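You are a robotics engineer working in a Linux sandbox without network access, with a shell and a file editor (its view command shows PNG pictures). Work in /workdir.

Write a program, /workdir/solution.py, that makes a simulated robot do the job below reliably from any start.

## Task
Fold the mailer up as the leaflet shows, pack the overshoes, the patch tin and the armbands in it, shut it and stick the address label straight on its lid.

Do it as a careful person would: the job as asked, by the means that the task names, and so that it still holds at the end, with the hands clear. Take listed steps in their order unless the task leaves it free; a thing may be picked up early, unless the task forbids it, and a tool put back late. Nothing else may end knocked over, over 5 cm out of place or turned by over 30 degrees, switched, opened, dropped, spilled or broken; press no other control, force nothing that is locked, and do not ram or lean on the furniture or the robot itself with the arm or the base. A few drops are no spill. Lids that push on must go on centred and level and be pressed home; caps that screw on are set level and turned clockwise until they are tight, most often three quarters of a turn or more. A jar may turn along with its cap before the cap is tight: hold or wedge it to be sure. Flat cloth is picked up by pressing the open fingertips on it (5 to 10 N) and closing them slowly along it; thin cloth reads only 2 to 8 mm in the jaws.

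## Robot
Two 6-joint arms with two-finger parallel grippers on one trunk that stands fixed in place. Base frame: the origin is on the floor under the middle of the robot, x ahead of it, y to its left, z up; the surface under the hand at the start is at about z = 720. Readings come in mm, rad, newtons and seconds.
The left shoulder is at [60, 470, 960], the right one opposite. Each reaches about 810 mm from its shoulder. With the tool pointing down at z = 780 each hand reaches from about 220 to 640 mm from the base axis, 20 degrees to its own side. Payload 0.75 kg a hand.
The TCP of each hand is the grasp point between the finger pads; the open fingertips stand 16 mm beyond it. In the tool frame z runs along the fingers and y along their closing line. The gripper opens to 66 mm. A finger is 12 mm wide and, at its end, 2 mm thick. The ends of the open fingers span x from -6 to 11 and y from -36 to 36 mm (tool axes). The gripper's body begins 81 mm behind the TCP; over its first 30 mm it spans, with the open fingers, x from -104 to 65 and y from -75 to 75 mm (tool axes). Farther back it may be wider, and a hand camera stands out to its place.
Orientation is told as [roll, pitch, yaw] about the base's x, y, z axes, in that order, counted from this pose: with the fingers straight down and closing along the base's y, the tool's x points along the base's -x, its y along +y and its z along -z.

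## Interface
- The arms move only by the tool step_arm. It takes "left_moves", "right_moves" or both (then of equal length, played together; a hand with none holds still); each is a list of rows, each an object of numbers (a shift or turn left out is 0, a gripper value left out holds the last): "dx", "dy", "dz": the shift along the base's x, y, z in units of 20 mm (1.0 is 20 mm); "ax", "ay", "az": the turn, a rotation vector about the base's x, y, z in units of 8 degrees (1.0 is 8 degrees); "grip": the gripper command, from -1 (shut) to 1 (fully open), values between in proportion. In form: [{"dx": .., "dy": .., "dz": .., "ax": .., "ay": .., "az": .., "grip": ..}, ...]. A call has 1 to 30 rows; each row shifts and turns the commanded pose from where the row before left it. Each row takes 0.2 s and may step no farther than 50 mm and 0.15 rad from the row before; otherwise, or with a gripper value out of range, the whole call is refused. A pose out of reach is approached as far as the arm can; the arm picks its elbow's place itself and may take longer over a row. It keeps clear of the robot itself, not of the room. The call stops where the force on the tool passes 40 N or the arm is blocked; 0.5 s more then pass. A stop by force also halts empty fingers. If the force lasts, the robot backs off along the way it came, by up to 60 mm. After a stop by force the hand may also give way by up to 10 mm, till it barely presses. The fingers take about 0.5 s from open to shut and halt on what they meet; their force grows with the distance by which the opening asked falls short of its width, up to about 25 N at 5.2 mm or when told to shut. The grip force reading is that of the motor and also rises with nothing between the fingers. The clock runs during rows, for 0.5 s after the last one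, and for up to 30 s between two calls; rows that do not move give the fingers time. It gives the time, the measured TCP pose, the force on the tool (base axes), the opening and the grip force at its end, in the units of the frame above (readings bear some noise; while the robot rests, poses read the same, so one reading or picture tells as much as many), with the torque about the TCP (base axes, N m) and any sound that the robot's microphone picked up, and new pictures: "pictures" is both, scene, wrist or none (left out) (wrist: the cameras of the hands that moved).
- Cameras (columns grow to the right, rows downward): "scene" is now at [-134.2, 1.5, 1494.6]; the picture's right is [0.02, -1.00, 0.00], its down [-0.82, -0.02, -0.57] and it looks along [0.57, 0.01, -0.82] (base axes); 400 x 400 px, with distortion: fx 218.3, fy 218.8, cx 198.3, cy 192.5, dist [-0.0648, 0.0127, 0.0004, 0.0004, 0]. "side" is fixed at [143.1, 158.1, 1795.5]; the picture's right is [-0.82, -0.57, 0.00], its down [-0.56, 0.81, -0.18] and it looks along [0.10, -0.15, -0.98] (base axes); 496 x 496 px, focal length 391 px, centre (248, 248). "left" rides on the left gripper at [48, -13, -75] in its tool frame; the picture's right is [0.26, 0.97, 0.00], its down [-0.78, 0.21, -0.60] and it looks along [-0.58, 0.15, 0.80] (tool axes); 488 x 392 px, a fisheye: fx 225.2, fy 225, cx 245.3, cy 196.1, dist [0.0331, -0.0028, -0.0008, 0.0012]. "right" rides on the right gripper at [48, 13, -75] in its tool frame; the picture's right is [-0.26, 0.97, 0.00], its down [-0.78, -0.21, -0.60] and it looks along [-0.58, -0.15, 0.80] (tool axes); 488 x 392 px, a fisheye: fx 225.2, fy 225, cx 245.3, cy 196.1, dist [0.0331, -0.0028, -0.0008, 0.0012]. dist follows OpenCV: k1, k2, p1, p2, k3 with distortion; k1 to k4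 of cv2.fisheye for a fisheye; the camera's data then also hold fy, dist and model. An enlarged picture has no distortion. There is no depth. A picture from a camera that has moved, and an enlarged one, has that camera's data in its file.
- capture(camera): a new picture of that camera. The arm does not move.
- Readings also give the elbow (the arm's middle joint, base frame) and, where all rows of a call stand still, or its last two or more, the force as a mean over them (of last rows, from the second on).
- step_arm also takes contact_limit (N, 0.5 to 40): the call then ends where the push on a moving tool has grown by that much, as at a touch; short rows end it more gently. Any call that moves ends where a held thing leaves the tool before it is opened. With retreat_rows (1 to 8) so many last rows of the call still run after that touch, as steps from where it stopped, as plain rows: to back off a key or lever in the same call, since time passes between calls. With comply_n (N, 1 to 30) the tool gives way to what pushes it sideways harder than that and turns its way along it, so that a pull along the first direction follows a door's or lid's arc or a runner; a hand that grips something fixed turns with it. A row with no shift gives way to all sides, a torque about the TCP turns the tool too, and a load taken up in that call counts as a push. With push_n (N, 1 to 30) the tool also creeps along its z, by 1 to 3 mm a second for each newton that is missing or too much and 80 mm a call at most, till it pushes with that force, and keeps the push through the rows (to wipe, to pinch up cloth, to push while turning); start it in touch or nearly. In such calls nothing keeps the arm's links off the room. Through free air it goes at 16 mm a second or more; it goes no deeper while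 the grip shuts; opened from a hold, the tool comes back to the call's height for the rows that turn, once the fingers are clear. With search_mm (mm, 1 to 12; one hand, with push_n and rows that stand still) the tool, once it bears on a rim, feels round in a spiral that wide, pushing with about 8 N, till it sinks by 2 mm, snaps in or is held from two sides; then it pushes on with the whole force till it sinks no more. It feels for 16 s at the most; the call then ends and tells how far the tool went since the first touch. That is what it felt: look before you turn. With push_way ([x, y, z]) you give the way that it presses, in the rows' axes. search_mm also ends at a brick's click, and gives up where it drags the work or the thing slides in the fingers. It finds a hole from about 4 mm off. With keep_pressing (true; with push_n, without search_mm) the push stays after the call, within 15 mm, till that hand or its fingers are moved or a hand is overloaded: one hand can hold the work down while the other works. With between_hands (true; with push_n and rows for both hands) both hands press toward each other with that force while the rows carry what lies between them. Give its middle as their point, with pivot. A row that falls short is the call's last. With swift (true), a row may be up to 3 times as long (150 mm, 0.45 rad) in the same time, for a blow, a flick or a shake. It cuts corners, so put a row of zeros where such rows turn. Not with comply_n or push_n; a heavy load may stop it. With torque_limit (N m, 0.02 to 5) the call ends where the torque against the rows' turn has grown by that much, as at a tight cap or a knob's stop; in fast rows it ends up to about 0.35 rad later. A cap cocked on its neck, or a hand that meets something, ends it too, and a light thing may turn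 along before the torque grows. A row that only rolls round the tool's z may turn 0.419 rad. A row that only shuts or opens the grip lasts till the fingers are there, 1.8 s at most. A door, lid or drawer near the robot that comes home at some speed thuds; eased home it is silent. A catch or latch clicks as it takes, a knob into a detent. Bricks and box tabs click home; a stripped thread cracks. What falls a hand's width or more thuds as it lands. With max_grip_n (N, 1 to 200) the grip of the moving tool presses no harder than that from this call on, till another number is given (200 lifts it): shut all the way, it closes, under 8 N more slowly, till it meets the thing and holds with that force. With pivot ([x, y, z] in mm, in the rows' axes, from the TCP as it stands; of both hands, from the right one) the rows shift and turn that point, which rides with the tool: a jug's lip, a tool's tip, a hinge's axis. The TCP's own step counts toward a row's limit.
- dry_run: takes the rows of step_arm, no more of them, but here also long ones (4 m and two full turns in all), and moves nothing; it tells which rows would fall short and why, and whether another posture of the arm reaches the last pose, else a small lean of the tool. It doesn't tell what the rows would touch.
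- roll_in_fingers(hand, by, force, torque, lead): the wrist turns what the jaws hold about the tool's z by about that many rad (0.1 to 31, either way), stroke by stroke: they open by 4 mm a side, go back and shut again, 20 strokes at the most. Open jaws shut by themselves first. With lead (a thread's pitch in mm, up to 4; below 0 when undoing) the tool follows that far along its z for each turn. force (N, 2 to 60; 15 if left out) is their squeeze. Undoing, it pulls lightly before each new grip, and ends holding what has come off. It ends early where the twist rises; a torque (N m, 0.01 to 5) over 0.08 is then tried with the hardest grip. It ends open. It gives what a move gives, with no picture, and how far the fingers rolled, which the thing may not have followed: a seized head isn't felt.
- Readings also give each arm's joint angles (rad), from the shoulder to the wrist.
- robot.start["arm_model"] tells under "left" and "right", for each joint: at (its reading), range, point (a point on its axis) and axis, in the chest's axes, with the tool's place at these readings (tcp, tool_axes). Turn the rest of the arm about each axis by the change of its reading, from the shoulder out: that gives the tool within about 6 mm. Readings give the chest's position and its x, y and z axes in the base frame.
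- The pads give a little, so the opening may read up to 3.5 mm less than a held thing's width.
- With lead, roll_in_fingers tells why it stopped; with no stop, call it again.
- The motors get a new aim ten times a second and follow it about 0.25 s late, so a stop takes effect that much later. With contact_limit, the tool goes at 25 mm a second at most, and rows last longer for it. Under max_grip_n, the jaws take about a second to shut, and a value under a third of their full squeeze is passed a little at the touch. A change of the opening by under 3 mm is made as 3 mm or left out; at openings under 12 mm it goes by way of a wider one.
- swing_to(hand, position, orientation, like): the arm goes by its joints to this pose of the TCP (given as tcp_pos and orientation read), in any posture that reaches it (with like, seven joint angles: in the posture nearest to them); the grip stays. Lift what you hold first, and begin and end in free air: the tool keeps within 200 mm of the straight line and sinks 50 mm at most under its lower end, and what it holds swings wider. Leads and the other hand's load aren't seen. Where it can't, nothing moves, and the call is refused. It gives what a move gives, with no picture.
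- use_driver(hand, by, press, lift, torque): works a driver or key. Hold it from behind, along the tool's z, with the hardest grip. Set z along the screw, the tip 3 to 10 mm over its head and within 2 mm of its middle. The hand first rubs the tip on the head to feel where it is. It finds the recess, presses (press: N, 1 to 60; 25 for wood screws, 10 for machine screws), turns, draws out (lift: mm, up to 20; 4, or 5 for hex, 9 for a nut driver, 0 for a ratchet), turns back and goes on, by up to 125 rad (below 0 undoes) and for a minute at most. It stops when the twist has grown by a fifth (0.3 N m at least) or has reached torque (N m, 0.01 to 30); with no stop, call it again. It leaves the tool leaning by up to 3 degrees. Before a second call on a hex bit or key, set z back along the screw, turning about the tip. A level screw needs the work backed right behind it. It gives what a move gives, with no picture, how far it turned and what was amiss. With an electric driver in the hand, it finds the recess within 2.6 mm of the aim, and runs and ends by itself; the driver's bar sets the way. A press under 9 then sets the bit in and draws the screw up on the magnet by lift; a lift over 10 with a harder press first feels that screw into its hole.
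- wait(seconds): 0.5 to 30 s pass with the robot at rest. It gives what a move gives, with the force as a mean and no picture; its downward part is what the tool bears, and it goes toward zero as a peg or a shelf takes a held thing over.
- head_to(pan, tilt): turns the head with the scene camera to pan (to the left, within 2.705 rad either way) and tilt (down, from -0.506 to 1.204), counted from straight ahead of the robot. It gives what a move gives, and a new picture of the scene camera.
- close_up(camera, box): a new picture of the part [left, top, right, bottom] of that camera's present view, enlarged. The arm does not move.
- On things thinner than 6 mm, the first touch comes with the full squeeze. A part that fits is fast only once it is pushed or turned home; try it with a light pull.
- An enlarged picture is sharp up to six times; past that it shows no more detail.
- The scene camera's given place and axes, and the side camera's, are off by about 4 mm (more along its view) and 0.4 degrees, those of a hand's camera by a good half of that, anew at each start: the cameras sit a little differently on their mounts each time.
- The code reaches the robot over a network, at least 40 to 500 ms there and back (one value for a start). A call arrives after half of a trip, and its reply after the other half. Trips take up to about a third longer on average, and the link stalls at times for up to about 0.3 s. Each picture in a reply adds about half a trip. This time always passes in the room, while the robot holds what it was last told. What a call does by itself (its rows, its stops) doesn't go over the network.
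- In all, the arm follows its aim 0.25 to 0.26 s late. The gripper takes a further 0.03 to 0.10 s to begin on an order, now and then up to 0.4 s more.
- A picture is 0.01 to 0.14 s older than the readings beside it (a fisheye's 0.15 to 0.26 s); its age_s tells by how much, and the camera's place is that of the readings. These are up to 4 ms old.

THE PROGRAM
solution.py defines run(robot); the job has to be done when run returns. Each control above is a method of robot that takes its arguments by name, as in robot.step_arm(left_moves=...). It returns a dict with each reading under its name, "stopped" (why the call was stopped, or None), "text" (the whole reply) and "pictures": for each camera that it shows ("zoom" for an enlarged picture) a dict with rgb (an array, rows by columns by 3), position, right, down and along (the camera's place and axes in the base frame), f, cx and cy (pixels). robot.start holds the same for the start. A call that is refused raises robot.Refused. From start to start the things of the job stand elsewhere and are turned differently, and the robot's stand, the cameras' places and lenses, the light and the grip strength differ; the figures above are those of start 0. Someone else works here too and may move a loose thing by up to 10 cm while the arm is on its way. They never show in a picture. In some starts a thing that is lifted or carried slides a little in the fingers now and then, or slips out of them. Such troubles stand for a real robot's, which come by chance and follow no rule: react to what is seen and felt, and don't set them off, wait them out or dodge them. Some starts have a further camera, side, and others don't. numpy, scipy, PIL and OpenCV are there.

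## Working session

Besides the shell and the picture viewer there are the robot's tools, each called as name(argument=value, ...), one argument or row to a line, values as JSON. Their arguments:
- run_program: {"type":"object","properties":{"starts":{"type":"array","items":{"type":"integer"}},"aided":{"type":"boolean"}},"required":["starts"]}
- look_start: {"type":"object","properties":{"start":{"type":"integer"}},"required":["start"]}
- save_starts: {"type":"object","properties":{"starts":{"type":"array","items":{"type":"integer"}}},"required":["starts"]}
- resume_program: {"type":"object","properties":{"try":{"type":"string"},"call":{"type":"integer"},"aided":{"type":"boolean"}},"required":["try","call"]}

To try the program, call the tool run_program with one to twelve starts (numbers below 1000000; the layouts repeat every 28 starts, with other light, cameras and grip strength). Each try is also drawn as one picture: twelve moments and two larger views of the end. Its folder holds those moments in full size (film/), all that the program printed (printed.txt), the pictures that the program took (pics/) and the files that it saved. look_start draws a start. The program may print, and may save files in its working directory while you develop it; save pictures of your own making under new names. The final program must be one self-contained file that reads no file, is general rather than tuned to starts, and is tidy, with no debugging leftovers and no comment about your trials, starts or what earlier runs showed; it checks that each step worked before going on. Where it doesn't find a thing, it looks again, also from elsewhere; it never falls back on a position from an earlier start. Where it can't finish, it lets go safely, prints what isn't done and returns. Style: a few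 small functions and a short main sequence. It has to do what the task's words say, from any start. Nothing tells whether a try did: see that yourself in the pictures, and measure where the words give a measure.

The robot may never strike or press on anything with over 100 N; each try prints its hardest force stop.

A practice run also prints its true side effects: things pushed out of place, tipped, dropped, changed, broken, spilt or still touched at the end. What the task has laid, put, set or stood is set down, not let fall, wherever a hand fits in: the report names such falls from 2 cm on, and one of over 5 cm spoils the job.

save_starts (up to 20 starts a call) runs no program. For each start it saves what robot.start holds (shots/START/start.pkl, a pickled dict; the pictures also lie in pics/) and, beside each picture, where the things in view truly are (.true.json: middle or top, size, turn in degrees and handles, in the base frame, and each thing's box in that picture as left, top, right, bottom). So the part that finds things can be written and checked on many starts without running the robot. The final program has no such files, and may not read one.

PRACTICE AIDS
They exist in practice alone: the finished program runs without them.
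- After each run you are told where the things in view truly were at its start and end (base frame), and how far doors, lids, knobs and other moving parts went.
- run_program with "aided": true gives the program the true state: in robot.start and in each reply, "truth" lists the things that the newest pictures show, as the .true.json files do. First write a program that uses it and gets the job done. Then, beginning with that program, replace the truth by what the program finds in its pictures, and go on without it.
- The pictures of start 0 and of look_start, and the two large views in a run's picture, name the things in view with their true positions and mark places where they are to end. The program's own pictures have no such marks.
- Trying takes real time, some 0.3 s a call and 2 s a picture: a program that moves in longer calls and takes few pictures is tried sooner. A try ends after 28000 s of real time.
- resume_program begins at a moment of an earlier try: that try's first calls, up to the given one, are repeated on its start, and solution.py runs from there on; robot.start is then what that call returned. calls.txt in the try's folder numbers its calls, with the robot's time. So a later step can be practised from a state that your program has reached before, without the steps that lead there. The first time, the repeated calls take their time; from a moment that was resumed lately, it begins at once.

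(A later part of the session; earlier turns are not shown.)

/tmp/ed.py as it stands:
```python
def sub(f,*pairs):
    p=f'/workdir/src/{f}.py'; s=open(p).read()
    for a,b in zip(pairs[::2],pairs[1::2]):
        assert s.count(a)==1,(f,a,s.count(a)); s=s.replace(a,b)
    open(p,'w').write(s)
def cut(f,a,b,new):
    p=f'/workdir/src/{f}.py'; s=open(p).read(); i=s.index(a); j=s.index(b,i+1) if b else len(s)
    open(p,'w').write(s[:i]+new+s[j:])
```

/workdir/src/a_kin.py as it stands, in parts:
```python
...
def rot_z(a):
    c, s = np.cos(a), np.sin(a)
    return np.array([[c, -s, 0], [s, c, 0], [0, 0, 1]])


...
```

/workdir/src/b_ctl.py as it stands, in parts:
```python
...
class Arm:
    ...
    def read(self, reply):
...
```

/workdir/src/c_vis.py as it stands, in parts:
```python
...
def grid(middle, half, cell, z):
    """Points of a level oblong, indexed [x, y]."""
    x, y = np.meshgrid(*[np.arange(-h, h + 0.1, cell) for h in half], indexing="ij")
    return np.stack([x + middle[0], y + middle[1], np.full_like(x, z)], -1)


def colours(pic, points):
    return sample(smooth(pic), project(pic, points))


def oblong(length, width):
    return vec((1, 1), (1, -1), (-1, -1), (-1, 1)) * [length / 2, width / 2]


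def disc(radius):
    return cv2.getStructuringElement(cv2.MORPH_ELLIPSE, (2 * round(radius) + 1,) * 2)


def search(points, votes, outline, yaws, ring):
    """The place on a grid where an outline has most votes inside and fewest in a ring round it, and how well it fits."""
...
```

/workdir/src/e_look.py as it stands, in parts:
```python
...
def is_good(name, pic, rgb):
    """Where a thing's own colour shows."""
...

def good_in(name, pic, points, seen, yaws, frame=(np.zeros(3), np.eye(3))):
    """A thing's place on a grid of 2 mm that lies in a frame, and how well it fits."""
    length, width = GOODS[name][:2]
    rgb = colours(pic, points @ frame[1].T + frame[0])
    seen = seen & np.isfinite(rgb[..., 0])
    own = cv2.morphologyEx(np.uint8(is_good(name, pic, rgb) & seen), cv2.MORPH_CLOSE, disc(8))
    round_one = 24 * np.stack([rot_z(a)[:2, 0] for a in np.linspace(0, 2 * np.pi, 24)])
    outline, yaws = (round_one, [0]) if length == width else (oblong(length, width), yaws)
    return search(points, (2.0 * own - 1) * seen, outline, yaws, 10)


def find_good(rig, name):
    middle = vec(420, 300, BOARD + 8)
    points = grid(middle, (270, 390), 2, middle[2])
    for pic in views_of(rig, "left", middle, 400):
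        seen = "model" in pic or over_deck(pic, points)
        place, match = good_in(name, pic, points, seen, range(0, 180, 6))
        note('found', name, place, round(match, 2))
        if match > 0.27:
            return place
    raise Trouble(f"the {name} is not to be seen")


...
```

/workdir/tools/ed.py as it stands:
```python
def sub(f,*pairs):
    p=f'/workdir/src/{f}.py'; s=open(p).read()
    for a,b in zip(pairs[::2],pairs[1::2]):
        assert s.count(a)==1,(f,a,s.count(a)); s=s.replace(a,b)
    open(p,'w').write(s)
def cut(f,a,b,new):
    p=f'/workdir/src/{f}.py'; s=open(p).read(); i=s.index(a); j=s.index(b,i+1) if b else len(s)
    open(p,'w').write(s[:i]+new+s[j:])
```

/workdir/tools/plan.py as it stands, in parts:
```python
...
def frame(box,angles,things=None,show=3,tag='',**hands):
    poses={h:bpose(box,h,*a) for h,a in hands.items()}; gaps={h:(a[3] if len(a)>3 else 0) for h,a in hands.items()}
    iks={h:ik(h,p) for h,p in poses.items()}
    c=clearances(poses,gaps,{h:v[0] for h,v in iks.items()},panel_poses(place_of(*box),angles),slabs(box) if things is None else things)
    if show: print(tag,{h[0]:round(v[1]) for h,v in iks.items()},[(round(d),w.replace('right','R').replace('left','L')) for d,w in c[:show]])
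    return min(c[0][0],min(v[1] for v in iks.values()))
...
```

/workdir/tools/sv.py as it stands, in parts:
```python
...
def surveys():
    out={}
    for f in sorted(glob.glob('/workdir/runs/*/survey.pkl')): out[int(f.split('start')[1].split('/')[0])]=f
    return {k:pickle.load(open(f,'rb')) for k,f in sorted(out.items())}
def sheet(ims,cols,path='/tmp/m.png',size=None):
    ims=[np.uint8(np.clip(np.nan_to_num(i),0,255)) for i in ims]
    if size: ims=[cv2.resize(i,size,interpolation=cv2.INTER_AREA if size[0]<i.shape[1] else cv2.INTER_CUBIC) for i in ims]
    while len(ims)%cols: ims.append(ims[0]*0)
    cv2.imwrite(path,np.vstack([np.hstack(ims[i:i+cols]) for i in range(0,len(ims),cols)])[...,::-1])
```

```bash
cd /workdir && cat src/g_sides.py src/h_pack.py src/i_lid.py src/j_label.py src/exp.py
```

```text
# ---------------------------------------------------------------- the side walls

def right_back_wall(rig, hand):
    """Push the back wall upright by a wing."""
    def at(angle, u):
        return spot(rig, hand, on_panel("back", {"back": angle}, u, 172, -7)[0], (104, 38, 95))

    rig.grip(**{hand: 0})
    rig.swing(**{hand: shifted(at(58, 175), vec(0, 0, 30))})
    rig.work(step=12, **{hand: [at(58, 108), at(75, 108), at(95, 108)]})
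    rep(rig,'upright',hand)
    rig.move(step=12, **{hand: [at(78, 115), shifted(at(70, 175), vec(0, 0, 30))]})
    rig.angles["back"] = 86


def leaning(lean, yaw=180):
    """Aim of a hand that works on a side from outside, with its jaws across the wall."""
    return tool(0, 9, 0) @ DOWN @ tool(90, lean, yaw)


def tipped(rig, pose, degrees):
    """A pose turned with the mailer as its front is raised."""
    at, B = place_of(*rig.blank)
    edge, R = at + 55 * B[:, 1], turn(-np.radians(degrees) * B[:, 0])
    return edge + R @ (pose[0] - edge), R @ pose[1]


def raise_side(rig, hand):
    """Tip the mailer to get a finger under a side, and stand its outer wall up."""
    inward = place_of(*rig.blank)[1][:, 0] * -SIDE[hand]
    holder, held = OTHER[hand], rig.arms[OTHER[hand]].goal

    def at(u, v, z, lean, push=0, yaw=0):
        return pushing(spot(rig, hand, (u, v, z), leaning(lean, yaw), -1, 60), push * inward)

    rig.grip(**{hand: 60})
    rig.swing(**{hand: at(240, -22, 130, 38)})
    rig.work(**{holder: [tipped(rig, held, angle) for angle in (0, 9, 18, 27)]})
    rep(rig,'tipped',holder)
    rig.move(step=10, **{hand: [at(240, -22, 45, 38), at(226, -22, 20, 38)]})
    rig.work(step=5, **{hand: at(206, -22, 18, 38, 1)})
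    rep(rig,'under',hand,-1)
    rig.work(step=5, **{hand: [at(202, -20, 19, 37, 2), at(198, -17, 22, 35, 2), at(194, -14, 25, 32, 2), at(190, -10, 28, 30, 2)],
                        holder: [tipped(rig, held, 17), tipped(rig, held, 8), held[:2], held]})
    rep(rig,'bent',hand,-1)
    rig.work(step=5, **{hand: [at(u, -5, z, lean, 3, yaw) for u, z, lean, yaw in (
        (172, 28, 28, 0), (160, 42, 26, -5), (146, 60, 26, -12), (123, 76, 26, -20), (98, 84, 24, -25), (82, 85, 22, -30), (73, 83, 22, -30))]})
    rig.call("wait", seconds=3)
    rep(rig,'stood',hand,-1)
    rig.move(step=12, **{hand: [at(125, -5, 90, 22, 0, -25), at(190, -5, 135, 15)]})
    rig.angles.update({f"{hand} outer": 50, f"{hand} top": 20})


def on_side(rig, hand, outer, roll, radius, off, lean, opening):
    """Pose with the inner fingertip at the underside of a side's inner wall."""
    top = min(roll, 85)
    angles = {"right outer": outer, "right top": top, "right inner": roll - top}
    return spot(rig, hand, on_panel("right inner", angles, 163.2 + radius, -8, -off)[0], leaning(lean), -1, opening)


def roll_side(rig, hand):
    """Stand an outer wall up, roll the inner wall over the ears, and pinch the two until the tabs click."""
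    def go(opening, *way, step=8):
        rig.work(step=step, jaws={hand: opening}, **{hand: [on_side(rig, hand, *w) for w in way]})
        rep(rig,str(way[-1][:2]),hand,-1)

    leave(rig, hand)
    look(rig, f"{hand} outer", f"{hand} top")
    start = on_side(rig, hand, 45, 22, 36, 26, 15, 66)
    rig.grip(**{hand: 66})
    rig.swing(**{hand: shifted(start, vec(0, 0, 70))})
    rig.move(**{hand: start})
    go(66, (60, 45, 36, 3, 15, 66), (75, 60, 38, 3, 15, 66))
    go(66, (90, 75, 40, 2, 12, 66))
    go(66, (92, 100, 41, 2, 10, 66))
    go(66, (92, 120, 42, 2, 6, 66))
    go(46, (92, 138, 43, 2, 3, 46), step=4)
    checkpoint(rig,'loose'+hand)

    def at(u, z, opening, lean=0, force=0):
        return pressing(spot(rig, hand, (u, -8, z), leaning(lean), -1, opening), force)

    clicks = rig.clicks + 2
    for u, z, opening in ((58, 16, 38), (68, 14, 26), (77, 14, 17), (85, 14, 9)):
        rig.work(step=3, jaws={hand: opening}, **{hand: at(u, z, opening, 0, 2 * (opening < 20))})
        rep(rig,opening,hand,-1)
    for lean in (7, 9, 11):
        if rig.clicks >= clicks:
            break
        rig.grip(**{hand: 16})
        rig.work(step=3, **{hand: at(81.5, 16, 16, lean)})
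        rig.grip(**{hand: 0})
        rig.work(step=3, **{hand: at(85, 16, 9, -7, 5)})
        rep(rig,'rolled',hand,-1)
    rig.work(step=5, jaws={hand: 30}, **{hand: at(74.5, 18, 30)})
    rig.move(step=10, **{hand: at(74.5, 110, 30)})
    leave(rig, hand)
    note('clicks', rig.clicks, clicks)
    if rig.clicks < clicks - 1:
        raise Trouble('no click')
    rig.angles.update({f"{hand} {name}": 90 for name in ("outer", "top", "inner", "front ear", "back ear")}, back=90)
    look(rig)


def fold_sides(rig):
    take_front_wall(rig, "right")
    look(rig)
    fold_ear(rig, "left", "front")
    checkpoint(rig,'ear')
    raise_side(rig, "left")
    leave(rig, "left")
    right_back_wall(rig, "left")
    roll_side(rig, "left")
    checkpoint(rig,'left')
    second_side(rig)


def second_side(rig):
    outline = np.vstack([np.maximum(NARROW, [-130, -200]), [(330, -60), (330, -10), (280, -35)]])
    carry(rig, "right", best_place(rig, vec(385, 0, -90), (-48, 0), outline, 18))
    look(rig)
    let_go(rig, "right")
    leave(rig, "right")
    take_front_wall(rig, "left")
    look(rig)
    fold_ear(rig, "right", "front")
    checkpoint(rig,'ear2')
    raise_side(rig, "right")
    roll_side(rig, "right")
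    checkpoint(rig,'right')
# ---------------------------------------------------------------- the goods

# length and width of each thing, and its place in the mailer: how far to the left, and the height of what it lies on
GOODS = {"overshoes": (85, 48, -24, 3), "patch tin": (48, 48, -28, 20), "armbands": (60, 36, 33, 3)}


def over_good(place, azimuth, z):
    """Pose of a hand whose jaws close across an azimuth, leant as the standing lid asks for."""
    return vec(*place[:2], z), tool(azimuth, 11, azimuth + 180)


def best_azimuth(rig, name, place):
    """The way round a thing that leaves the left hand and its wrist most room."""
    at, B = place_of(*rig.blank)
    tall = [(DECK[0] - 100, 0, 0, 200, 1400), rig.obstacles["leaflet"], (*(at + 55 * B[:, 1])[:2], rig.blank[2], 272, 30)]
    outline = vec((-140, 24), (-140, -24), (-45, 76), (-45, -76), (0, 76), (0, -76), (45, 24), (45, -24))

    def worth(azimuth):
        p, R = over_good(place, azimuth, BOARD + 4)
        q = joints_for("left", p - R @ TIP, R)
        if q is None:
            return -999
        return min(40, 150 * np.minimum(q - LIMITS[0], LIMITS[1] - q).min(), room(rig, (*place[:2], azimuth), outline, tall)) - 3 * q[5]
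    return max(place[2] + np.arange(0, 360, 30 if name == "patch tin" else 180), key=worth)


def pick(rig, name):
    """Take a thing by its sides with the left hand."""
    rig.swing(left=REST["left"])
    place = find_good(rig, name)
    floor = BOARD if room(rig, place, vec((0, 0)), [rig.obstacles["board"]]) < 0 else TABLE
    azimuth = best_azimuth(rig, name, place)
    rig.grip(left=66)
    rig.swing(left=over_good(place, azimuth, floor + 110))
    rig.move(left=over_good(place, azimuth, floor + 50))
    place = good_at_hand(rig, name, floor + 16)
    if place is None:
        raise Trouble(f"the {name} is not where it was")
    azimuth += 0 if name == "patch tin" else (place[2] - azimuth + 90) % 180 - 90
    rig.move(left=over_good(place, azimuth, floor + 28))
    rig.settle("left", within=2)
    rig.move(step=8, left=over_good(place, azimuth, floor + 4))
    rig.grip(left=0)
    note('grasp', azimuth, rig.miss('left'), rig.arms['left'].gap)
    if abs(rig.arms["left"].gap + 1.5 - GOODS[name][1]) > 4:
        raise Trouble(f"the {name} is not held well")
    rig.move(step=10, left=over_good(place, azimuth, floor + 110))


def lay(rig, name):
    """Lay the thing that the left hand holds in its place in the mailer."""
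    _, width, left, floor = GOODS[name]

    def inside(u, v, z):
        return spot(rig, "left", (u, v, z), (0, 11, 180))

    rig.swing(left=inside(260, -30, 125))
    look(rig)
    good_at_hand(rig, name, rig.arms["left"].pose()[0][2] + 12)
    rig.move(step=15, left=[inside(150, -30, 110), inside(left, -20, 95), inside(left, 0, 70)])
    rig.settle("left", within=2)
    good_at_hand(rig, name, rig.arms["left"].pose()[0][2] + 12)
    rig.move(step=10, left=inside(left, 2, floor + 16))
    rig.work(step=4, left=pressing(inside(left, 2, floor + 4), 3))
    rep(rig,'laid','left')
    rig.work(left=rig.arms["left"].pose())
    rig.grip(left=width + 8)
    rig.move(step=12, left=[inside(left, -2, floor + 25), inside(left, -20, 90), inside(150, -30, 110), inside(260, -30, 125)])


def pack(rig):
    carry(rig, "left", vec(390, 15, -90))
    let_go(rig, "left", 30)
    leave(rig, "left")
    rig.swing(right=REST["right"])
    look(rig)
    for name in GOODS:
        pick(rig, name)
        lay(rig, name)
    leave(rig, "left")
    look(rig)
# ---------------------------------------------------------------- flap, wings and lid

def on_side_wall(rig, hand, back=0.0):
    return backed(spot(rig, hand, (89.5, -20, 51), (0, 45, 0)), back)


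def take_side_wall(rig, hand):
    """Hold the mailer by a side wall, with the hand leant away from the lid."""
    rig.grip(**{hand: 36})
    approach(rig, lambda: {hand: shifted(on_side_wall(rig, hand, 70), vec(0, 0, 30))})
    rig.move(step=12, **{hand: [on_side_wall(rig, hand, 55), on_side_wall(rig, hand)]})
    rig.grip(**{hand: 0})
    rig.work(**{hand: pressing(on_side_wall(rig, hand), 4)})
    rep(rig,'side taken',hand)


def free_side_wall(rig, hand):
    rig.work(**{hand: rig.arms[hand].pose()})
    rig.grip(**{hand: 36})
    leave(rig, hand, 70, 20)


def crease_flap(rig, hand):
    """Take the tuck flap from the side and bend it far over."""
    def at(angle, u=60):
        p, R = on_panel("flap", {"back": 90, "lid": rig.angles.get("lid", 0), "flap": angle}, u, 221.5 + 35)
        return spot(rig, hand, p, R @ rot_z(np.radians(np.interp(angle, (0, 90), (15, 5)))) @ tool(90, 90, 180))

    rig.grip(**{hand: 44})
    rig.swing(**{hand: at(0, 170)})
    rig.move(step=12, **{hand: at(0)})
    rig.grip(**{hand: 0})
    rep(rig,'flap taken',hand)
    rig.work(**{hand: [at(angle) for angle in range(20, 141, 20)]})
    rig.call("wait", seconds=6)
    rep(rig,'flap bent',hand)
    rig.work(**{hand: [at(angle) for angle in (120, 100, 82)]})
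    rig.grip(**{hand: 24})
    rig.move(step=15, **{hand: at(82, 190)})
    rig.angles["flap"] = 80
    leave(rig, hand)
    look(rig, "flap")


def fold_wing(rig, hand):
    """Swing a wing round its crease and keep it there for a while."""
    def at(angle, radius=43, up=0):
        p = on_panel("right wing", {"back": 90, "lid": rig.angles.get("lid", 0), "right wing": angle}, 82.3 + radius, 170 + up, -6)[0]
        return spot(rig, hand, p, (np.interp(angle, (0, 160), (88, 68)), 56, np.interp(angle, (0, 160), (75, 58))))

    rig.grip(**{hand: 0})
    rig.swing(**{hand: at(-18, 105, 30)})
    rig.move(step=15, **{hand: at(-30, 48)})
    rig.work(**{hand: [at(angle) for angle in (0, 35, 70, 105, 135, 160)]})
    rig.call("wait", seconds=5)
    rep(rig,'wing',hand)
    rig.move(step=12, **{hand: [at(135), at(105), at(65), at(25, 100, 30)]})
    rig.angles[f"{hand} wing"] = 90
    leave(rig, hand)
    look(rig, f"{hand} wing")


def astride(rig, lid, flap, tilt, opening, above=0.0):
    """Pose of the right hand with one fingertip on the lid and one on the flap, so that the two stand at these angles."""
    def way(degrees):
        return vec(0, np.sin(np.radians(degrees)), -np.cos(np.radians(degrees)))

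    ridge = on_panel("lid", {"back": 90, "lid": lid}, 0, 221.5)[0] - 2.8 * way(lid + flap / 2 - 90)
    rear, front = np.tan(np.radians([lid - tilt, lid + flap - 180 - tilt]))
    depth = opening / (rear - front)
    return spot(rig, "right", ridge + (depth - above) * way(tilt) + depth * (rear + front) / 2 * way(tilt + 90), (0, tilt, -90))


def shut_lid(rig):
    """Bring the lid down with its flap bent inward, and press it home."""
    def on_lid(lid, tilt):
        return spot(rig, "right", on_panel("lid", {"back": 90, "lid": lid}, 0, 188, -1.5)[0], (0, tilt, -90), 1, 66)

    rig.grip(right=52)
    approach(rig, lambda: {"right": astride(rig, 0, 90, 0, 52, 60)})
    rig.move(right=shifted(astride(rig, 0, 100, 0, 40, 15), vec(4, 0, 0)))
    rig.work(step=5, right=shifted(astride(rig, 0, 108, 0, 40), vec(4, 0, 0)))
    for lid, tilt in ((10, 2), (25, 7), (40, 14), (52, 21), (61, 26), (68, 30)):
        rig.work(step=5, jaws={"right": 38}, right=pushing(astride(rig, lid, 116, tilt, 38), 3 * rig.arms["right"].goal[1][:, 2]))
        rep(rig,lid,'right',1)
    rig.work(step=5, jaws={"right": 66}, right=pressing(on_lid(73, 10), 3))
    rep(rig,'opened','right',1)
    rig.work(step=5, right=[pressing(on_lid(80, 10), 4), pressing(on_lid(90, 10), 5), pressing(on_lid(90, 10), 12)])
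    rig.call("wait", seconds=10)
    rep(rig,'pressed','right',1)
    lift(rig, "right", 80)
    rep(rig,'free','right',1)
    leave(rig, "right")
    rig.angles.update({"lid": 90, "flap": 90, "left wing": 90, "right wing": 90})
    look(rig, "lid")


def close_mailer(rig):
    take_side_wall(rig, "right")
    look(rig)
    crease_flap(rig, "left")
    fold_wing(rig, "left")
    free_side_wall(rig, "right")
    take_side_wall(rig, "left")
    look(rig)
    fold_wing(rig, "right")
    free_side_wall(rig, "left")
    look(rig)
    checkpoint(rig,'wings')
    shut_lid(rig)
    checkpoint(rig,'shut')
# ---------------------------------------------------------------- the label

LID_TOP = 65.0
PINCH = vec(21, -32, 0)     # where the label is held, from its middle


def take_label(rig):
    """Pinch the corner that overhangs the feeder, from the side, and peel the label off."""
    place = find_label(rig)
    at, B = place_of(*place, FEEDER_TOP)

    def pose(u, v, z, lean=47):
        return at + B @ (PINCH + [u, v, z]), tool(place[2] + 180, lean, place[2] + 90)

    rig.grip(right=20)
    rig.swing(right=pose(45, 0, 80))
    rig.move(step=10, right=[pose(24, 0, 30), pose(24, 0, 0)])
    rig.settle("right")
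    rig.move(step=4, right=pose(0, 0, -2))
    rig.grip(right=0)
    rig.work(step=4, right=[pose(0, -2, 12), pose(0, -4, 40, 55), pose(0, -4, 90, 70)])


def stick_label(rig, u, v):
    """Lay the label on the lid, its left edge first, and press it on."""
    def pose(reach, z, lean):
        return spot(rig, "right", (u - 30 + reach, v + PINCH[1], LID_TOP + z), (90, lean, 0))

    def dab(a, b, z=0):
        return spot(rig, "left", (-u - a, v + b, LID_TOP + z), (90, 15, 0))

    rig.move(step=15, right=[pose(46, 90, 72), pose(46, 32, 72)])
    rig.settle("right")
    label_truth(rig,'over')
    rig.work(step=3, right=[pose(46, 20, 72), pose(48, 12, 69), pose(49, 7, 62)])
    label_truth(rig,'down')
    rig.grip(left=0)
    rig.swing(left=dab(-18, -10, 70))
    press(rig, 6, left=dab(-18, -10))
    free = shifted(pose(49, 7, 62), 6 * pose(49, 7, 62)[1][:, 1] * np.sign(pose(49, 7, 62)[1][2, 1]))
    rig.work(step=2, jaws={"right": 12}, right=free)
    rig.work(step=4, right=backed(free, 50))
    label_truth(rig,'free')
    leave(rig, "right", 30, 30)
    for a in (-21, 0, 21):
        for b in (-31, -10, 10, 31):
            rig.move(step=8, free=False, left=[shifted(rig.arms["left"].goal, vec(0, 0, 10)), dab(a, b, 10), dab(a, b, 2), pressing(dab(a, b), 8)])
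    lift(rig, "left", 60)
    leave(rig, "left")
    label_truth(rig,'done')
def run(robot):
    robot=Recorder(robot)
    try:
        rig=Rig(robot); rig.angles={}
        rig.blank=calibrate(rig); find_obstacles(rig); checkpoint(rig,'cal')
        lay_straight(rig); checkpoint(rig,'straight')
        raise_back_wall(rig); crease_back_wall(rig); checkpoint(rig,'back')
        lift_front_wall(rig); raise_front_wall(rig); checkpoint(rig,'front')
        fold_back_ear(rig,'right'); fold_back_ear(rig,'left'); checkpoint(rig,'ears')
        fold_sides(rig)
        pack(rig); checkpoint(rig,'packed')
        close_mailer(rig)
        rig.swing(right=REST['right'])
        take_label(rig); checkpoint(rig,'label'); stick_label(rig,20,1); print('DONE')
    except Exception as e: print(caller_of(e), repr(e)[:150]); note(traceback.format_exc())
    finally: dev_save()
```

```bash
cd /workdir && cat src/dev.py; cat tools/sv.py tools/findtest.py
```

```text
# ---------------------------------------------------------------- development harness
import pickle, time, traceback, os, copy
np.set_printoptions(precision=1, suppress=True, linewidth=200)
LOG = []; NOTE = []
def note(*a):
    NOTE.append(f"[{BASE + len(LOG)}] " + " ".join(str(x) for x in a))
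BASE = 0
class Recorder:
    def __init__(s, robot):
        global AIDED; AIDED = 'truth' in robot.start
        s._r = robot; s.start = robot.start; s.Refused = robot.Refused
    def __getattr__(s, name):
        def f(**kw):
            t = time.time(); r = getattr(s._r, name)(**kw)
            LOG.append((name, kw, r, time.time() - t))
            extra = [l for l in r['text'].split('\n') if not l.startswith(('left_', 'right_', 'time', 'chest', 'head', 'left joints', 'right joints', 'taken', 'truth')) and 'of its own' not in l]
            if extra: note('  TEXT', [e[:75] for e in extra])
            return r
        return f
def dev_save():
    pickle.dump([(n, k, {a: b for a, b in r.items() if a != 'pictures'}, t) for n, k, r, t in LOG], open('log.pkl', 'wb')); pickle.dump((LOOKS, WRIST), open('looks.pkl', 'wb')); open('notes.txt', 'w').write('\n'.join(NOTE) + '\n')
def checkpoint(rig, name):
    r = rig.robot; rig.robot = None
    pickle.dump((BASE + len(LOG), rig.__dict__ | {'arms': {h: a.__dict__ for h, a in rig.arms.items()}}), open(f'cp_{name}.pkl', 'wb')); rig.robot = r
    note('CHECKPOINT', name)
def restore(robot, run, name):
    global BASE
    BASE, d = pickle.load(open(f'/workdir/runs/{run}/cp_{name}.pkl', 'rb'))
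    rig = Rig.__new__(Rig); rig.clicks = 0; rig.__dict__.update(d); rig.robot = robot
    for h, a in d['arms'].items():
        arm = Arm.__new__(Arm); arm.bent = np.zeros(6); arm.sure = False; arm.__dict__.update(a); rig.arms[h] = arm
    return rig
def dbg(rig, point, half=130, cam='side', tag=''):
    """debug picture; also notes the truth"""
    if cam == 'side':
        pic = rig.side; u, v = project(pic, point); w = max(42, pic['f'] * half / ((point - pic['position']) @ pic['along']))
        u, v = np.clip([u, v], w, 496 - w)
        r = rig.call('close_up', camera='side', box=[int(u - w), int(v - w), int(u + w), int(v + w)])
    else:
        scene_zoom(rig, point, half); r = LOG[-1][2]
    note(tag, truth_line(r))
    return r
def truth_line(r):
    T = r.get('truth') or []
    sh = lambda n: ''.join(w[0].upper() if w in ('left', 'right') else w[:2] for w in n.split()[1:])
    return ' '.join([f"{sh(t['name'])}={t['now']:.0f}" for t in T if 'now' in t and abs(t['now']) > 0.6] + [f"{t['name']}@{t['centre']},{t['yaw']},{t.get('tilt')}" for t in T if t['name'] == 'mailer'])
def true_state(rig, tag=None, half=150, given=None):
    """box pose (calibrated frame) and hinge angles from the truth of a side zoom"""
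    r = {'truth': given} if given else dbg(rig, vec(*rig.blank[:2], 760), half, tag=tag or '')
    if given: note(tag, truth_line(r))
    T = {t['name']: t for t in r['truth']}
    piv = {'mailer': (0, 0), 'mailer front wall': (0, -54), 'mailer back wall': (0, 54), 'mailer left outer wall': (-93.3, 0), 'mailer right outer wall': (93.3, 0)}
    have = [n for n in piv if n in T]
    if 'mailer' in T:
        m = T['mailer']
        f = lambda x: np.r_[np.concatenate([(rot_z(np.radians(x[2]))[:2, :2] @ piv[n] + x[:2] - np.array(T[n].get('pivot', T[n]['centre'])[:2])) for n in have]), x[2] - m['yaw']]
        x = least_squares(f, np.r_[m['centre'][:2], m['yaw']]).x
        if not hasattr(rig, 'true_off'): rig.true_off = rig.blank - x; note('true_off', rig.true_off)
        rig.blank = x + rig.true_off
    rig.true_things = getattr(rig, 'true_things', {}) | {t[0]: t for t in true_things(r['truth'])}
    rig.true = getattr(rig, 'true', {}) | {TRUE_NAMES[n[7:]]: t['now'] for n, t in T.items() if 'now' in t}
    return rig.true
TRUE_NAMES = {'front wall': 'front', 'back wall': 'back', 'lid': 'lid', 'tuck flap': 'flap'}
for _h in SIDE:
    for _a, _b in (('front ear',) * 2, ('back ear',) * 2, ('lid wing', 'wing'), ('outer wall', 'outer'), ('wall top', 'top'), ('inner wall', 'inner')):
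        TRUE_NAMES[f'{_h} {_a}'] = f'{_h} {_b}'
PARTS = {'rail': ((-26, -75, -127), (19, 75, -95)), 'd405': ((-112, -23, -152), (-58, 23, -100)), 'mount': ((-58, -15, -166), (-24, 15, -116)),
         'fish': ((33, -24, -104), (61, 24, -80)), 'stalk': ((16, -21, -126), (56, 21, -101)), 'motor': ((-32, -37, -186), (24, 37, -127)), 'wrist': ((-38, -36, -250), (30, 36, -186))}
def _surf(lo, hi, d=12):
    g = np.stack(np.meshgrid(*[np.linspace(a, b, max(2, int((b - a) / d) + 1)) for a, b in zip(lo, hi)], indexing='ij'), -1).reshape(-1, 3)
    return g[((g == lo) | (g == hi)).any(1)]
PART_PTS = {k: _surf(*v) for k, v in PARTS.items()}
def finger_pts(gap, s):
    out = []
    for d in list(np.arange(0, 71, 3.5)) + [82, 95]:
        e = min(d, 68)
        for x in np.linspace(-4.85 - .36 * e, 4.85 + .2 * e, 4):
            for y in (min(.1 * d, 7), 2.5 + .42 * e): out.append((x, s * (gap / 2 + y), -d))
    return np.array(out)
def box_dist(P, lo, hi):
    q = np.abs(P - (np.array(lo) + hi) / 2) - (np.array(hi) - lo) / 2
    return np.linalg.norm(np.maximum(q, 0), axis=-1) + np.minimum(q.max(-1), 0)
def poly_dist(P, poly):
    A = np.array(poly, float); B = np.roll(A, -1, 0); d = B - A
    w = P[:, None, :2] - A; t = np.clip((w * d).sum(-1) / (d * d).sum(-1), 0, 1)
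    e = np.linalg.norm(w - t[..., None] * d, axis=-1).min(1)
    cross = ((A[:, 1] > P[:, None, 1]) != (B[:, 1] > P[:, None, 1])) & (P[:, None, 0] < A[:, 0] + w[..., 1] * d[:, 0] / (d[:, 1] + 1e-9))
    return np.hypot(np.where(cross.sum(1) % 2, 0, e), np.maximum(np.abs(P[:, 2]) - 1.5, 0))
def clearances(poses, gaps, qs=None, panels=None, things=(), fingers=False, only=None, far=30):
    """poses: hand -> fingertip pose. Returns sorted list of (distance, what)"""
    out = []; W = {}
    for h, (p, R) in poses.items():
        W[h] = {k: v @ R.T + p for k, v in PART_PTS.items()}
        W[h]['finger'] = np.vstack([finger_pts(gaps[h], s) for s in (1, -1)]) @ R.T + p
        if qs and qs.get(h) is not None:
            pts = chain(h, qs[h])[2]; d = unit(pts[3] - pts[2]); a = unit(np.cross(d, [0, 0, 1])); b = np.cross(d, a)
            W[h]['fore'] = np.array([pts[2] + t * (pts[3] - pts[2]) + 36 * (i * a + j * b) for t in np.linspace(0, 1, 16) for i, j in ((1, 0), (-1, 0), (0, 1), (0, -1), (.8, .8), (-.8, .8), (.8, -.8), (-.8, -.8))])
    pc = {n: (p + R @ vec(*np.mean(PANELS[n][3], 0), 0), np.linalg.norm(np.array(PANELS[n][3]) - np.mean(PANELS[n][3], 0), axis=1).max()) for n, (p, R) in (panels or {}).items()}
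    for h in (only or poses):
        for k, P in W[h].items():
            m = P.mean(0); rad = np.linalg.norm(P - m, axis=1).max() + far
            if k != 'finger': out.append((P[:, 2].min() - TABLE, f'{h} {k}-table'))
            if m[0] - rad < 182 and m[2] - rad < 835: out.append((box_dist(P, (-400, -700, 773), (182, 700, 835)).min(), f'{h} {k}-deck'))
            if m[0] + rad > 575: out.append((np.maximum(np.maximum((575 - P[:, 0]) * .875 + (P[:, 2] - 720) * .485, P[:, 2] - 995), np.abs(P[:, 1] - 40) - 290).min(), f'{h} {k}-leaflet'))
            for n, c, size, yaw in things:
                if P[:, 2].min() < c[2] + size[2] / 2 + far and np.linalg.norm(m - c) < rad + np.linalg.norm(size) / 2:
                    out.append((box_dist((P - c) @ rot_z(np.radians(yaw)), -np.array(size) / 2, np.array(size) / 2).min(), f'{h} {k}-{n}'))
            if panels and (fingers or k != 'finger'):
                for n, (p, R) in panels.items():
                    if np.linalg.norm(m - pc[n][0]) < rad + pc[n][1]:
                        L = (P - p) @ R; L = L[np.abs(L[:, 2]) < far + 2]
                        if len(L): out.append((poly_dist(L, PANELS[n][3]).min(), f'{h} {k}-{n}'))
            for o, (p, R) in poses.items():
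                if o != h and np.linalg.norm(m - p + 125 * R[:, 2]) < rad + 135:
                    L = (P - p) @ R
                    for k2, (lo, hi) in PARTS.items(): out.append((box_dist(L, lo, hi).min(), f'{h} {k}-{o} {k2}'))
    if len(poses) == 2 and np.linalg.norm(poses['left'][0] - poses['right'][0]) < 200:
        out.append((np.linalg.norm(W['left']['finger'][::3, None] - W['right']['finger'][None, ::3], axis=-1).min(), 'finger-finger'))
    return sorted(out)
def true_things(T):
    out = []
    for t in T:
        if t['name'] in ('overshoes', 'patch tin', 'armbands', 'small order board', 'label feeder'): out.append((t['name'], np.array(t['centre']), t['size'], t['yaw']))
    return out
FINGERS = True
def caller():
    import sys
    f = sys._getframe(2); st = []; sw = f.f_code.co_name == 'swing'
    while f:
        if f.f_code.co_name not in ('_checked', 'move', 'swing', 'run', '<module>', 'settle', 'one', 'f') and 'sol' in f.f_code.co_filename: st.append(f'{f.f_code.co_name}:{f.f_lineno}')
        f = f.f_back
    return '<'.join(st[:2]) + (' swing' if sw else '')
_play = Rig.play
def _checked(self, full, jaws={}):
    worst = {}; who = caller(); paths = {h: [q for q, _ in P] for h, P in full.items()}
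    n = len(next(iter(paths.values())))
    for k in sorted(set(list(range(0, n, 2)) + [n - 1])):
        qs = {h: paths[h][k] if h in paths else a.q for h, a in self.arms.items()}
        for d, w in clearances({h: a.pose(qs[h]) for h, a in self.arms.items()}, {h: a.opening + (jaws.get(h, a.opening) - a.opening) * k / n for h, a in self.arms.items()}, qs, panels=panel_poses(place_of(*self.blank), self.angles) if hasattr(self,'angles') and self.blank is not None else None, things=list(getattr(self, 'true_things', {}).values()), only=list(paths), far=8, fingers=who.endswith('swing'))[:3]:
            if d < 6 and not ('finger-' in w and w.split('-')[1] in ('overshoes', 'patch tin', 'armbands', 'small order board')): worst[w] = min(worst.get(w, 99), round(d))
    for h, P in paths.items():
        m = min(abs(q[4]) for q in P)
        if m < 0.15: worst[h + ' q5'] = round(float(m), 2)
    if worst: note('  CLEAR', who, {k.replace('right','R').replace('left','L'): v for k, v in worst.items()})
    return _play(self, full, jaws)
if globals().get("CHECK", False): Rig.play = _checked
def where(rig, hand, finger=0):
    a = rig.arms[hand]; p, R = a.pose(); at, B = place_of(*rig.blank)
    return B.T @ (p + R[:, 1] * SIDE[hand] * finger * a.gap / 2 - at) * [SIDE[hand], 1, 1]
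AIDED = False; WRIST = []; LOOKS = []; REP = True
def true_now(r):
    T = {t['name']: t for t in r.get('truth') or []}
    return T, {TRUE_NAMES[n[7:]]: t['now'] for n, t in T.items() if 'now' in t}
def rep(rig, tag, hand=None, finger=0, half=230):
    if hand: note(tag, where(rig, hand, finger), rig.arms[hand].force, round(rig.arms[hand].gap, 1))
    if AIDED and REP: scene_zoom(rig, vec(*rig.blank[:2], 770), 260); note('     ', truth_line(LOG[-1][2]))
def seen(rig, last, doubt, unsure):
    r = LOG[-1][2]; T, A = true_now(r); off = ''
    if 'mailer' in T:
        m = np.r_[T['mailer']['centre'][:2], T['mailer']['yaw']]
        if not hasattr(rig, 'true_off'): rig.true_off = rig.blank - m
        off = (rig.blank - m - rig.true_off).round()
        note('      ', truth_line(r))
    names = list(unsure) + [k for k in (('lid', 'flap') if is_tray(rig) else ('back', 'front')) if k not in unsure and (is_tray(rig) or rig.angles.get(k, 0) > 5)]
    note('SEE', caller().split('<')[-1].split(':')[0], rig.blank.round(), 'moved', (rig.blank - last).round(), 'err', off, 'doubt', round(doubt), *[f"{k}:{rig.angles[k]:.0f}/{A.get(k, '')}" for k in names])
    pic = nudged(r['pictures']['zoom'], rig.scene_error)
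    LOOKS.append(dict(call=BASE + len(LOG), where=caller(), pic=pic, last=last, blank=rig.blank.copy(), angles=dict(rig.angles), true=A, unsure=unsure, doubt=doubt, off=off))

_joints = Arm.joints
def _joints2(self, pose, near=None):
    q = _joints(self, pose, near); e = np.degrees(apart(self.pose(q), pose)[1])
    if e > 6: note('  CLEAR', caller(), {self.hand[0].upper() + ' leant': -round(e)})
    return q
Arm.joints = _joints2

def label_truth(rig, tag):
    scene_zoom(rig,vec(*rig.blank[:2],790),100); r=LOG[-1][2]
    note(tag,[(t['centre'],t['yaw'],t['tilt'],t.get('foot_top_z')) for t in r.get('truth') or [] if t['name']=='address label'],truth_line(r))
def caller_of(e): return '>'.join(f'{f.name}:{f.lineno}' for f in [f for f in traceback.extract_tb(e.__traceback__) if f.name not in('move','swing','joints','<dictcomp>','<module>','one','play','work','_joints2')][-3:])
import sys,glob,pickle,time
for f in sorted(glob.glob('/workdir/src/[a-z]_*.py'))+['/workdir/src/dev.py']: exec(open(f).read()) if 'dev' not in f else None
np.set_printoptions(precision=1,suppress=True,linewidth=200)
def note(*a): pass
def surveys():
    out={}
    for f in sorted(glob.glob('/workdir/runs/*/survey.pkl')): out[int(f.split('start')[1].split('/')[0])]=f
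    return {k:pickle.load(open(f,'rb')) for k,f in sorted(out.items())}
def sheet(ims,cols,path='/tmp/m.png',size=None):
    ims=[np.uint8(np.clip(np.nan_to_num(i),0,255)) for i in ims]
    if size: ims=[cv2.resize(i,size,interpolation=cv2.INTER_AREA if size[0]<i.shape[1] else cv2.INTER_CUBIC) for i in ims]
    while len(ims)%cols: ims.append(ims[0]*0)
    cv2.imwrite(path,np.vstack([np.hstack(ims[i:i+cols]) for i in range(0,len(ims),cols)])[...,::-1])
exec(open('/workdir/tools/sv.py').read())
N=[]
def note(*a): N.append(a)
class R: pass
S=surveys(); ims=[]
for k,D in S.items():
    rig=R(); rig.blank=D['blank']; rig.angles={}; T=D['T']; m=D['start']['mailer']; off=D['blank']-[*m['centre'][:2],m['yaw']]
    def err(p,n,mod=180):
        e=p-off*[1,1,0]-[*T[n]['centre'][:2],T[n]['yaw']]; e[2]=(e[2]+mod/2)%mod-mod/2; return e.round().astype(int)
    t=time.time(); out=[k]
    p=label_in(D['labelwide'],grid((430,-330),(220,250),2,FEEDER_TOP)); out+=['L',None if p is None else err(p,'address label',360),np.round(N[-1][2:],2).tolist()]

    pts=grid((430,400),(250,280),2,BOARD+8)
    for n in GOODS:
        p,q=good_in(n,D['boardwide'],pts,over_deck(D['boardwide'],pts),range(0,180,4)); out+=[n[0],err(p,n)[:2 if n[0]=='p' else 3],round(q,2)]
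    out.append('|')
    for n,pic,pose,_ in D['wrist'][:3]:
        az=heading(pose[1]); fr=place_of(*pose[0][:2],az,BOARD+16); pts=grid((0,0),(80,40),2,0)
        p,q=good_in(n,pic,pts,True,range(-20,21,2),fr); w=np.r_[(fr[0]+fr[1]@vec(*p[:2],0))[:2],az+p[2]]; out+=[n[0],err(w,n)[:2 if n[0]=='p' else 3],round(q,2)]
    print(*out,f'{time.time()-t:.1f}s')
```

```bash
cd /workdir && cat > /tmp/a.py <<'E'
exec(open('/workdir/tools/sv.py').read())
S=surveys(); ims=[]
print(list(S[3].keys()), [ (w[0], w[2][0].round()) for w in S[3]['wrist']])
for k,D in S.items():
    T=D['T']; m=D['start']['mailer']; off=D['blank']-[*m['centre'][:2],m['yaw']]
    c=np.array(T['armbands']['centre'][:2])+off[:2]
    pts=grid(c,(60,60),1,BOARD+8); pic=D['boardwide']; rgb=colours(pic,pts)
    ims+= [rgb[::-1,::-1], np.repeat(255.*is_good('armbands',pic,rgb)[::-1,::-1,None],3,2)]
sheet(ims,8)
print(T['armbands'],T['overshoes'],T['patch tin'],T['address label'],sep='\n')
E
python3 /tmp/a.py; cat runs/088_start9/notes.txt | tail -32 | cut -c1-260; ls runs/088_start9
```

```text
['start', 'blank', 'scene', 'scene_error', 'mid', 'midT', 'labelwide', 'labelwideT', 'label', 'labelT', 'boardwide', 'boardwideT', 'board', 'boardT', 'leafwide', 'leafwideT', 'leaf', 'leafT', 'leafr', 'leafrT', 'wrist', 'T'] [('overshoes', array([370., 240., 778.])), ('patch tin', array([429., 323., 778.])), ('armbands', array([480., 380., 778.])), ('address label', array([ 288., -421.,  823.]))]
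{'name': 'armbands', 'centre': [483.0, 529.0, 737.0], 'size': [60.0, 36.0, 16.0], 'yaw': 98.0, 'tilt': 0, 'foot_top_z': [729.0, 745.0]}
{'name': 'overshoes', 'centre': [305.0, 523.0, 737.0], 'size': [85.0, 48.0, 17.0], 'yaw': 177.0, 'tilt': 0, 'foot_top_z': [729.0, 746.0]}
{'name': 'patch tin', 'centre': [405.0, 534.0, 737.0], 'size': [48.0, 48.0, 16.0], 'yaw': 93.0, 'tilt': 0, 'foot_top_z': [729.0, 745.0]}
{'name': 'address label', 'centre': [396.0, -242.0, 795.0], 'size': [60.0, 80.0, 0.0], 'yaw': -63.0, 'tilt': 0, 'foot_top_z': [794.0, 796.0]}
[538]   CLEAR work:279<shut_lid:1615 {'R leant': -10}
[539]   CLEAR work:279<shut_lid:1617 {'R leant': -9}
[539]   CLEAR work:279<shut_lid:1617 {'R leant': -8}
[539]   CLEAR work:279<shut_lid:1617 {'R leant': -7}
[539]   CLEAR work:279<shut_lid:1617 {'R leant': -6}
[540] 10 [  1.3  37.3 143.5] [ -8.5 -10.    3. ] 38.0
[541]       tufl=120 li=10 Rliwi=89 Lliwi=89 Rwato=81 bawa=91 Lwato=83 frwa=90 Rinwa=98 Rbaea=90 mailer@[402.0, 12.0, 721.0],-89.0,0
[542] 25 [  1.9  20.5 120. ] [18.3 23.5  5.6] 38.6
[543]       tufl=128 li=30 Rliwi=89 Lliwi=89 Rwato=81 bawa=91 frwa=90 Lwato=83 Rinwa=98 Rouwa=90 mailer@[402.0, 12.0, 721.0],-89.0,0
[544] 40 [  2.    4.8 103.7] [14.5 20.3  2.1] 38.6
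[545]       tufl=126 li=50 Rliwi=89 frwa=90 Lliwi=89 Rwato=81 bawa=91 Lwato=83 Rinwa=98 Rfrea=90 mailer@[402.0, 12.0, 721.0],-89.0,0
[546] 52 [ 2.3 -3.7 90.9] [11.2 21.6  0.8] 38.6
[547]       tufl=123 li=64 frwa=90 Rliwi=89 Rwato=81 Lliwi=89 bawa=91 Rinwa=98 Lwato=83 Rfrea=90 mailer@[402.0, 11.0, 721.0],-89.0,0
[548] 61 [ 5.2 -8.3 81.1] [ 9.5 18.6 -0.3] 38.9
[549]       tufl=121 li=74 frwa=90 Rliwi=89 Rwato=81 Lliwi=89 Rfrea=90 Rinwa=98 bawa=91 Lwato=83 mailer@[401.0, 9.0, 721.0],-89.0,0
[550] 68 [ 3.9 -8.4 80.8] [ 5.4 10.8  2.5] 38.6
[551]       tufl=121 li=75 frwa=90 Rliwi=89 Rwato=81 Lliwi=89 Rfrea=90 Rinwa=98 bawa=91 Lwato=83 mailer@[402.0, 10.0, 721.0],-89.0,0
[552] opened [  0.5 -11.7  86.7] [-10.6 -19.5   2.7] 66.1
[553]       tufl=104 li=69 frwa=89 Rliwi=89 Rwato=81 Lliwi=89 Rfrea=90 Lwato=83 Rinwa=98 bawa=91 mailer@[398.0, 11.0, 721.0],-88.0,0
[555] pressed [  1.  -17.3  62.5] [ 3.1  5.  12.3] 66.1
[556]       frwa=89 tufl=88 li=91 Rfrea=90 Rliwi=89 Rwato=81 Rinwa=98 Lfrea=90 Lliwi=89 Lwato=83 mailer@[397.0, 10.0, 721.0],-88.0,0
[557] free [  0.4 -18.9 138.2] [-1.3 -3.1 -7.6] 66.1
[558]       li=91 frwa=89 tufl=88 Rwato=81 Lwato=83 Rliwi=89 Lliwi=89 Rfrea=90 Lfrea=90 Rinwa=98 mailer@[394.0, 8.0, 721.0],-88.0,0
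[561]        Rwato=81 Lwato=83 Rouwa=90 Rfrea=90 Rliwi=89 Rinwa=98 Louwa=90 Lfrea=90 Rbaea=90 mailer@[394.0, 8.0, 721.0],-88.0,0
[561] SEE shut_lid [392.  10. -88.] moved [-8. -4.  1.] err [ 1. -0. -0.] doubt 38 lid:101/ flap:90/
[561] CHECKPOINT shut
[563] label [ 368. -260. -120.] 0.8240285 1.0
[573] CHECKPOINT label
[579] over [([395.0, -14.0, 807.0], -91.0, 24, [792.0, 821.0])] Rwato=81 li=91 Rliwi=89 Rfrea=90 Rinwa=98 Rouwa=90 tufl=88 frwa=89 Rbaea=90 bawa=91 mailer@[394.0, 8.0, 721.0],-88.0,0
[581] down [([394.0, -14.0, 789.0], -90.0, 5, [783.0, 795.0])] Rwato=81 Rliwi=89 Rfrea=90 Rinwa=98 li=91 Rouwa=90 tufl=88 frwa=89 Rbaea=90 bawa=91 mailer@[394.0, 8.0, 721.0],-88.0,0
[588] free [([396.0, -13.0, 787.0], -90.0, 8, [783.0, 791.0])] li=92 Rwato=81 tufl=88 frwa=89 bawa=91 Rfrea=90 Rliwi=89 Rinwa=98 Rouwa=90 Lwato=83 mailer@[394.0, 8.0, 721.0],-88.0,0
[606] done [([390.0, -16.0, 794.0], -90.0, 9, [788.0, 801.0])] Rwato=81 Lwato=83 Rliwi=89 Lliwi=89 Louwa=90 Rouwa=90 Lfrea=90 Rfrea=90 Rinwa=98 mailer@[386.0, 5.0, 721.0],-88.0,0
calls.txt
cp_back.pkl
cp_cal.pkl
cp_ear.pkl
cp_ear2.pkl
cp_ears.pkl
cp_front.pkl
cp_label.pkl
cp_left.pkl
cp_looseleft.pkl
cp_looseright.pkl
cp_packed.pkl
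cp_right.pkl
cp_shut.pkl
cp_straight.pkl
cp_wings.pkl
film
film.png
log.pkl
looks.pkl
notes.txt
pics
printed.txt
solution.py
```

View /tmp/m.png

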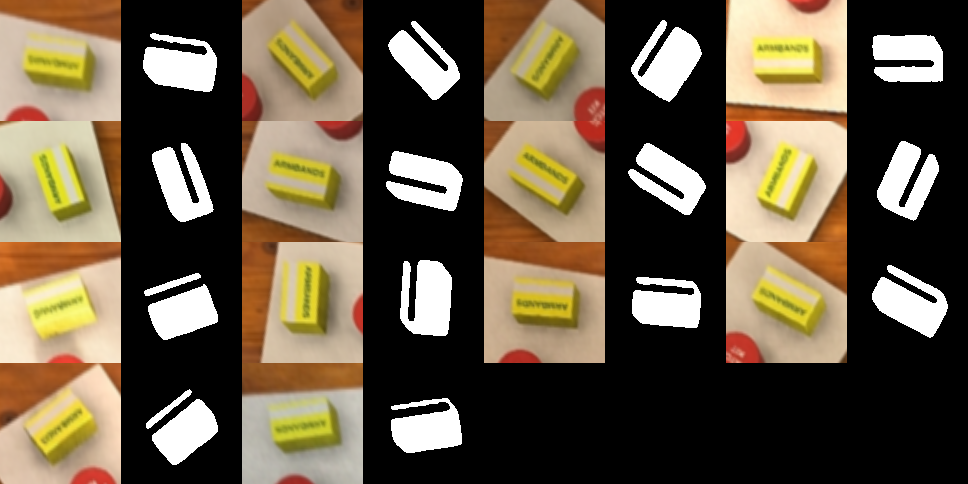

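```bash
cd /workdir && cat > /tmp/e.py <<'E'
exec(open('/workdir/tools/ed.py').read())
cut('e_look','def good_in(','def find_good','''def good_in(name, pic, points, seen, yaws, frame=(np.zeros(3), np.eye(3))):
    """A thing's place on a grid of 2 mm that lies in a frame at half its height, and how well it fits."""
    length, width = GOODS[name][:2]
    own = True
    for z in (-7, 7):
        rgb = colours(pic, (points + [0, 0, z]) @ frame[1].T + frame[0])
        seen = seen & np.isfinite(rgb[..., 0])
        mask = cv2.morphologyEx(np.uint8(is_good(name, pic, rgb) & seen), cv2.MORPH_OPEN, np.ones((2, 2)))
        own = own & cv2.morphologyEx(np.roll(mask, 0), cv2.MORPH_CLOSE, disc(7))
    round_one = 24 * np.stack([rot_z(a)[:2, 0] for a in np.linspace(0, 2 * np.pi, 24)])
    outline, yaws = (round_one, [0]) if length == width else (oblong(length, width), yaws)
    return search(points, (2.0 * own - 1) * seen, outline, yaws, 10)


''')
sub('e_look',"cv2.MORPH_OPEN, np.ones((2, 2)))\n        own = own & cv2.morphologyEx(np.roll(mask, 0),","cv2.MORPH_OPEN, disc(1))\n        own = own & cv2.morphologyEx(mask,")
E
python3 /tmp/e.py; sed -i "s/BOARD+16); pts=grid((0,0),(80,40),2,0)/BOARD+8); pts=grid((0,0),(80,42),2,0)/; s/range(-20,21,2),fr/range(-90,90,2),fr/" tools/findtest.py; python3 tools/findtest.py
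```

```text
1 L [1 3 0] [0.85, 1.0] o [-3 -4 -4] 0.62 p [-2  1] 0.78 a [-3  1  3] 0.79 | o [-4  3 -4] 0.53 p [-4  3] 0.75 a [-2  2  0] 0.78 0.4s
2 L [0 1 0] [0.81, 0.97] o [-4 -4  2] 0.52 p [-1 -2] 0.79 a [-1 -2  1] 0.79 | o [-1 -1  0] 0.54 p [-2 -1] 0.75 a [-1  1  0] 0.76 0.4s
3 L [0 3 0] [0.81, 1.0] o [-12 397  54] 0.58 p [ 1 -1] 0.79 a [-1 -1  1] 0.79 | o [ 0  1 -4] 0.53 p [1 0] 0.72 a [0 0 1] 0.8 0.4s
4 L [0 2 0] [0.85, 1.0] o [-3 -3 -1] 0.55 p [-1  0] 0.79 a [ 0 -1  2] 0.79 | o [-2 -1  0] 0.53 p [-2  1] 0.61 a [ 1 -1 10] 0.65 0.4s
6 L [0 2 0] [0.84, 1.0] o [-6 -4  2] 0.64 p [-2 -2] 0.77 a [-1 -2 -3] 0.79 | o [-1  0  4] 0.49 p [-4  1] 0.52 a [-3  1  2] 0.8 0.4s
7 L [0 2 0] [0.84, 1.0] o [-3 -4 -8] 0.54 p [ 0 -2] 0.79 a [-1 -1 -1] 0.79 | o [0 0 0] 0.56 p [0 0] 0.79 a [0 1 2] 0.75 0.4s
8 L [-3  2  0] [0.84, 1.0] o [ 1 -2 -1] 0.51 p [-2 -2] 0.47 a [ 2 -3 -2] 0.79 | o [2 0 4] 0.34 p [-1 -2] 0.64 a [ 2  0 -2] 0.76 0.4s
10 L [0 2 0] [0.85, 1.0] o [-2 -2  2] 0.74 p [-1 -1] 0.79 a [-1  0 -3] 0.79 | o [2 0 4] 0.51 p [-4 -1] 0.76 a [-1  0  0] 0.77 0.4s
11 L [2 2 0] [0.85, 1.0] o [-2 -2 -4] 0.76 p [-4 -1] 0.8 a [-5 -1 -1] 0.78 | o [-1  1  4] 0.35 p [-4  0] 0.69 a [-3  5 11] 0.66 0.4s
12 L [-4  1 -1] [0.84, 1.0] o [ 1 -4  0] 0.52 p [ 3 -1] 0.79 a [ 4 -3 -1] 0.79 | o [ 2 -1  0] 0.54 p [ 1 -2] 0.63 a [ 4 -3  0] 0.8 0.4s
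13 L [-1  2  0] [0.85, 1.0] o [262 294  48] 0.43 p [ 0 -1] 0.77 a [-1 -2  3] 0.79 | o [-3  0 -4] 0.78 p [-3  1] 0.67 a [-1  0  0] 0.8 0.4s
15 L [-2  1  0] [0.85, 1.0] o [ 0 -4  3] 0.75 p [ 3 -2] 0.77 a [ 1 -3  2] 0.79 | o [ 0 -2  0] 0.53 p [-3 -4] 0.65 a [ 1 -2  0] 0.77 0.4s
20 L [3 3 0] [0.81, 1.0] o [-56 366  56] 0.53 p [-3  0] 0.8 a [-3 -1 -1] 0.79 | o [ -4  16 -26] 0.47 p [-3  2] 0.78 a [-4  2  1] 0.79 0.4s
27 L [1 2 0] [0.83, 1.0] o [-6 -7 -9] 0.7 p [-2 -2] 0.77 a [-2 -3  2] 0.77 | o [-2  4 -4] 0.47 p [-3  0] 0.78 a [-2  1  0] 0.79 0.4s
```

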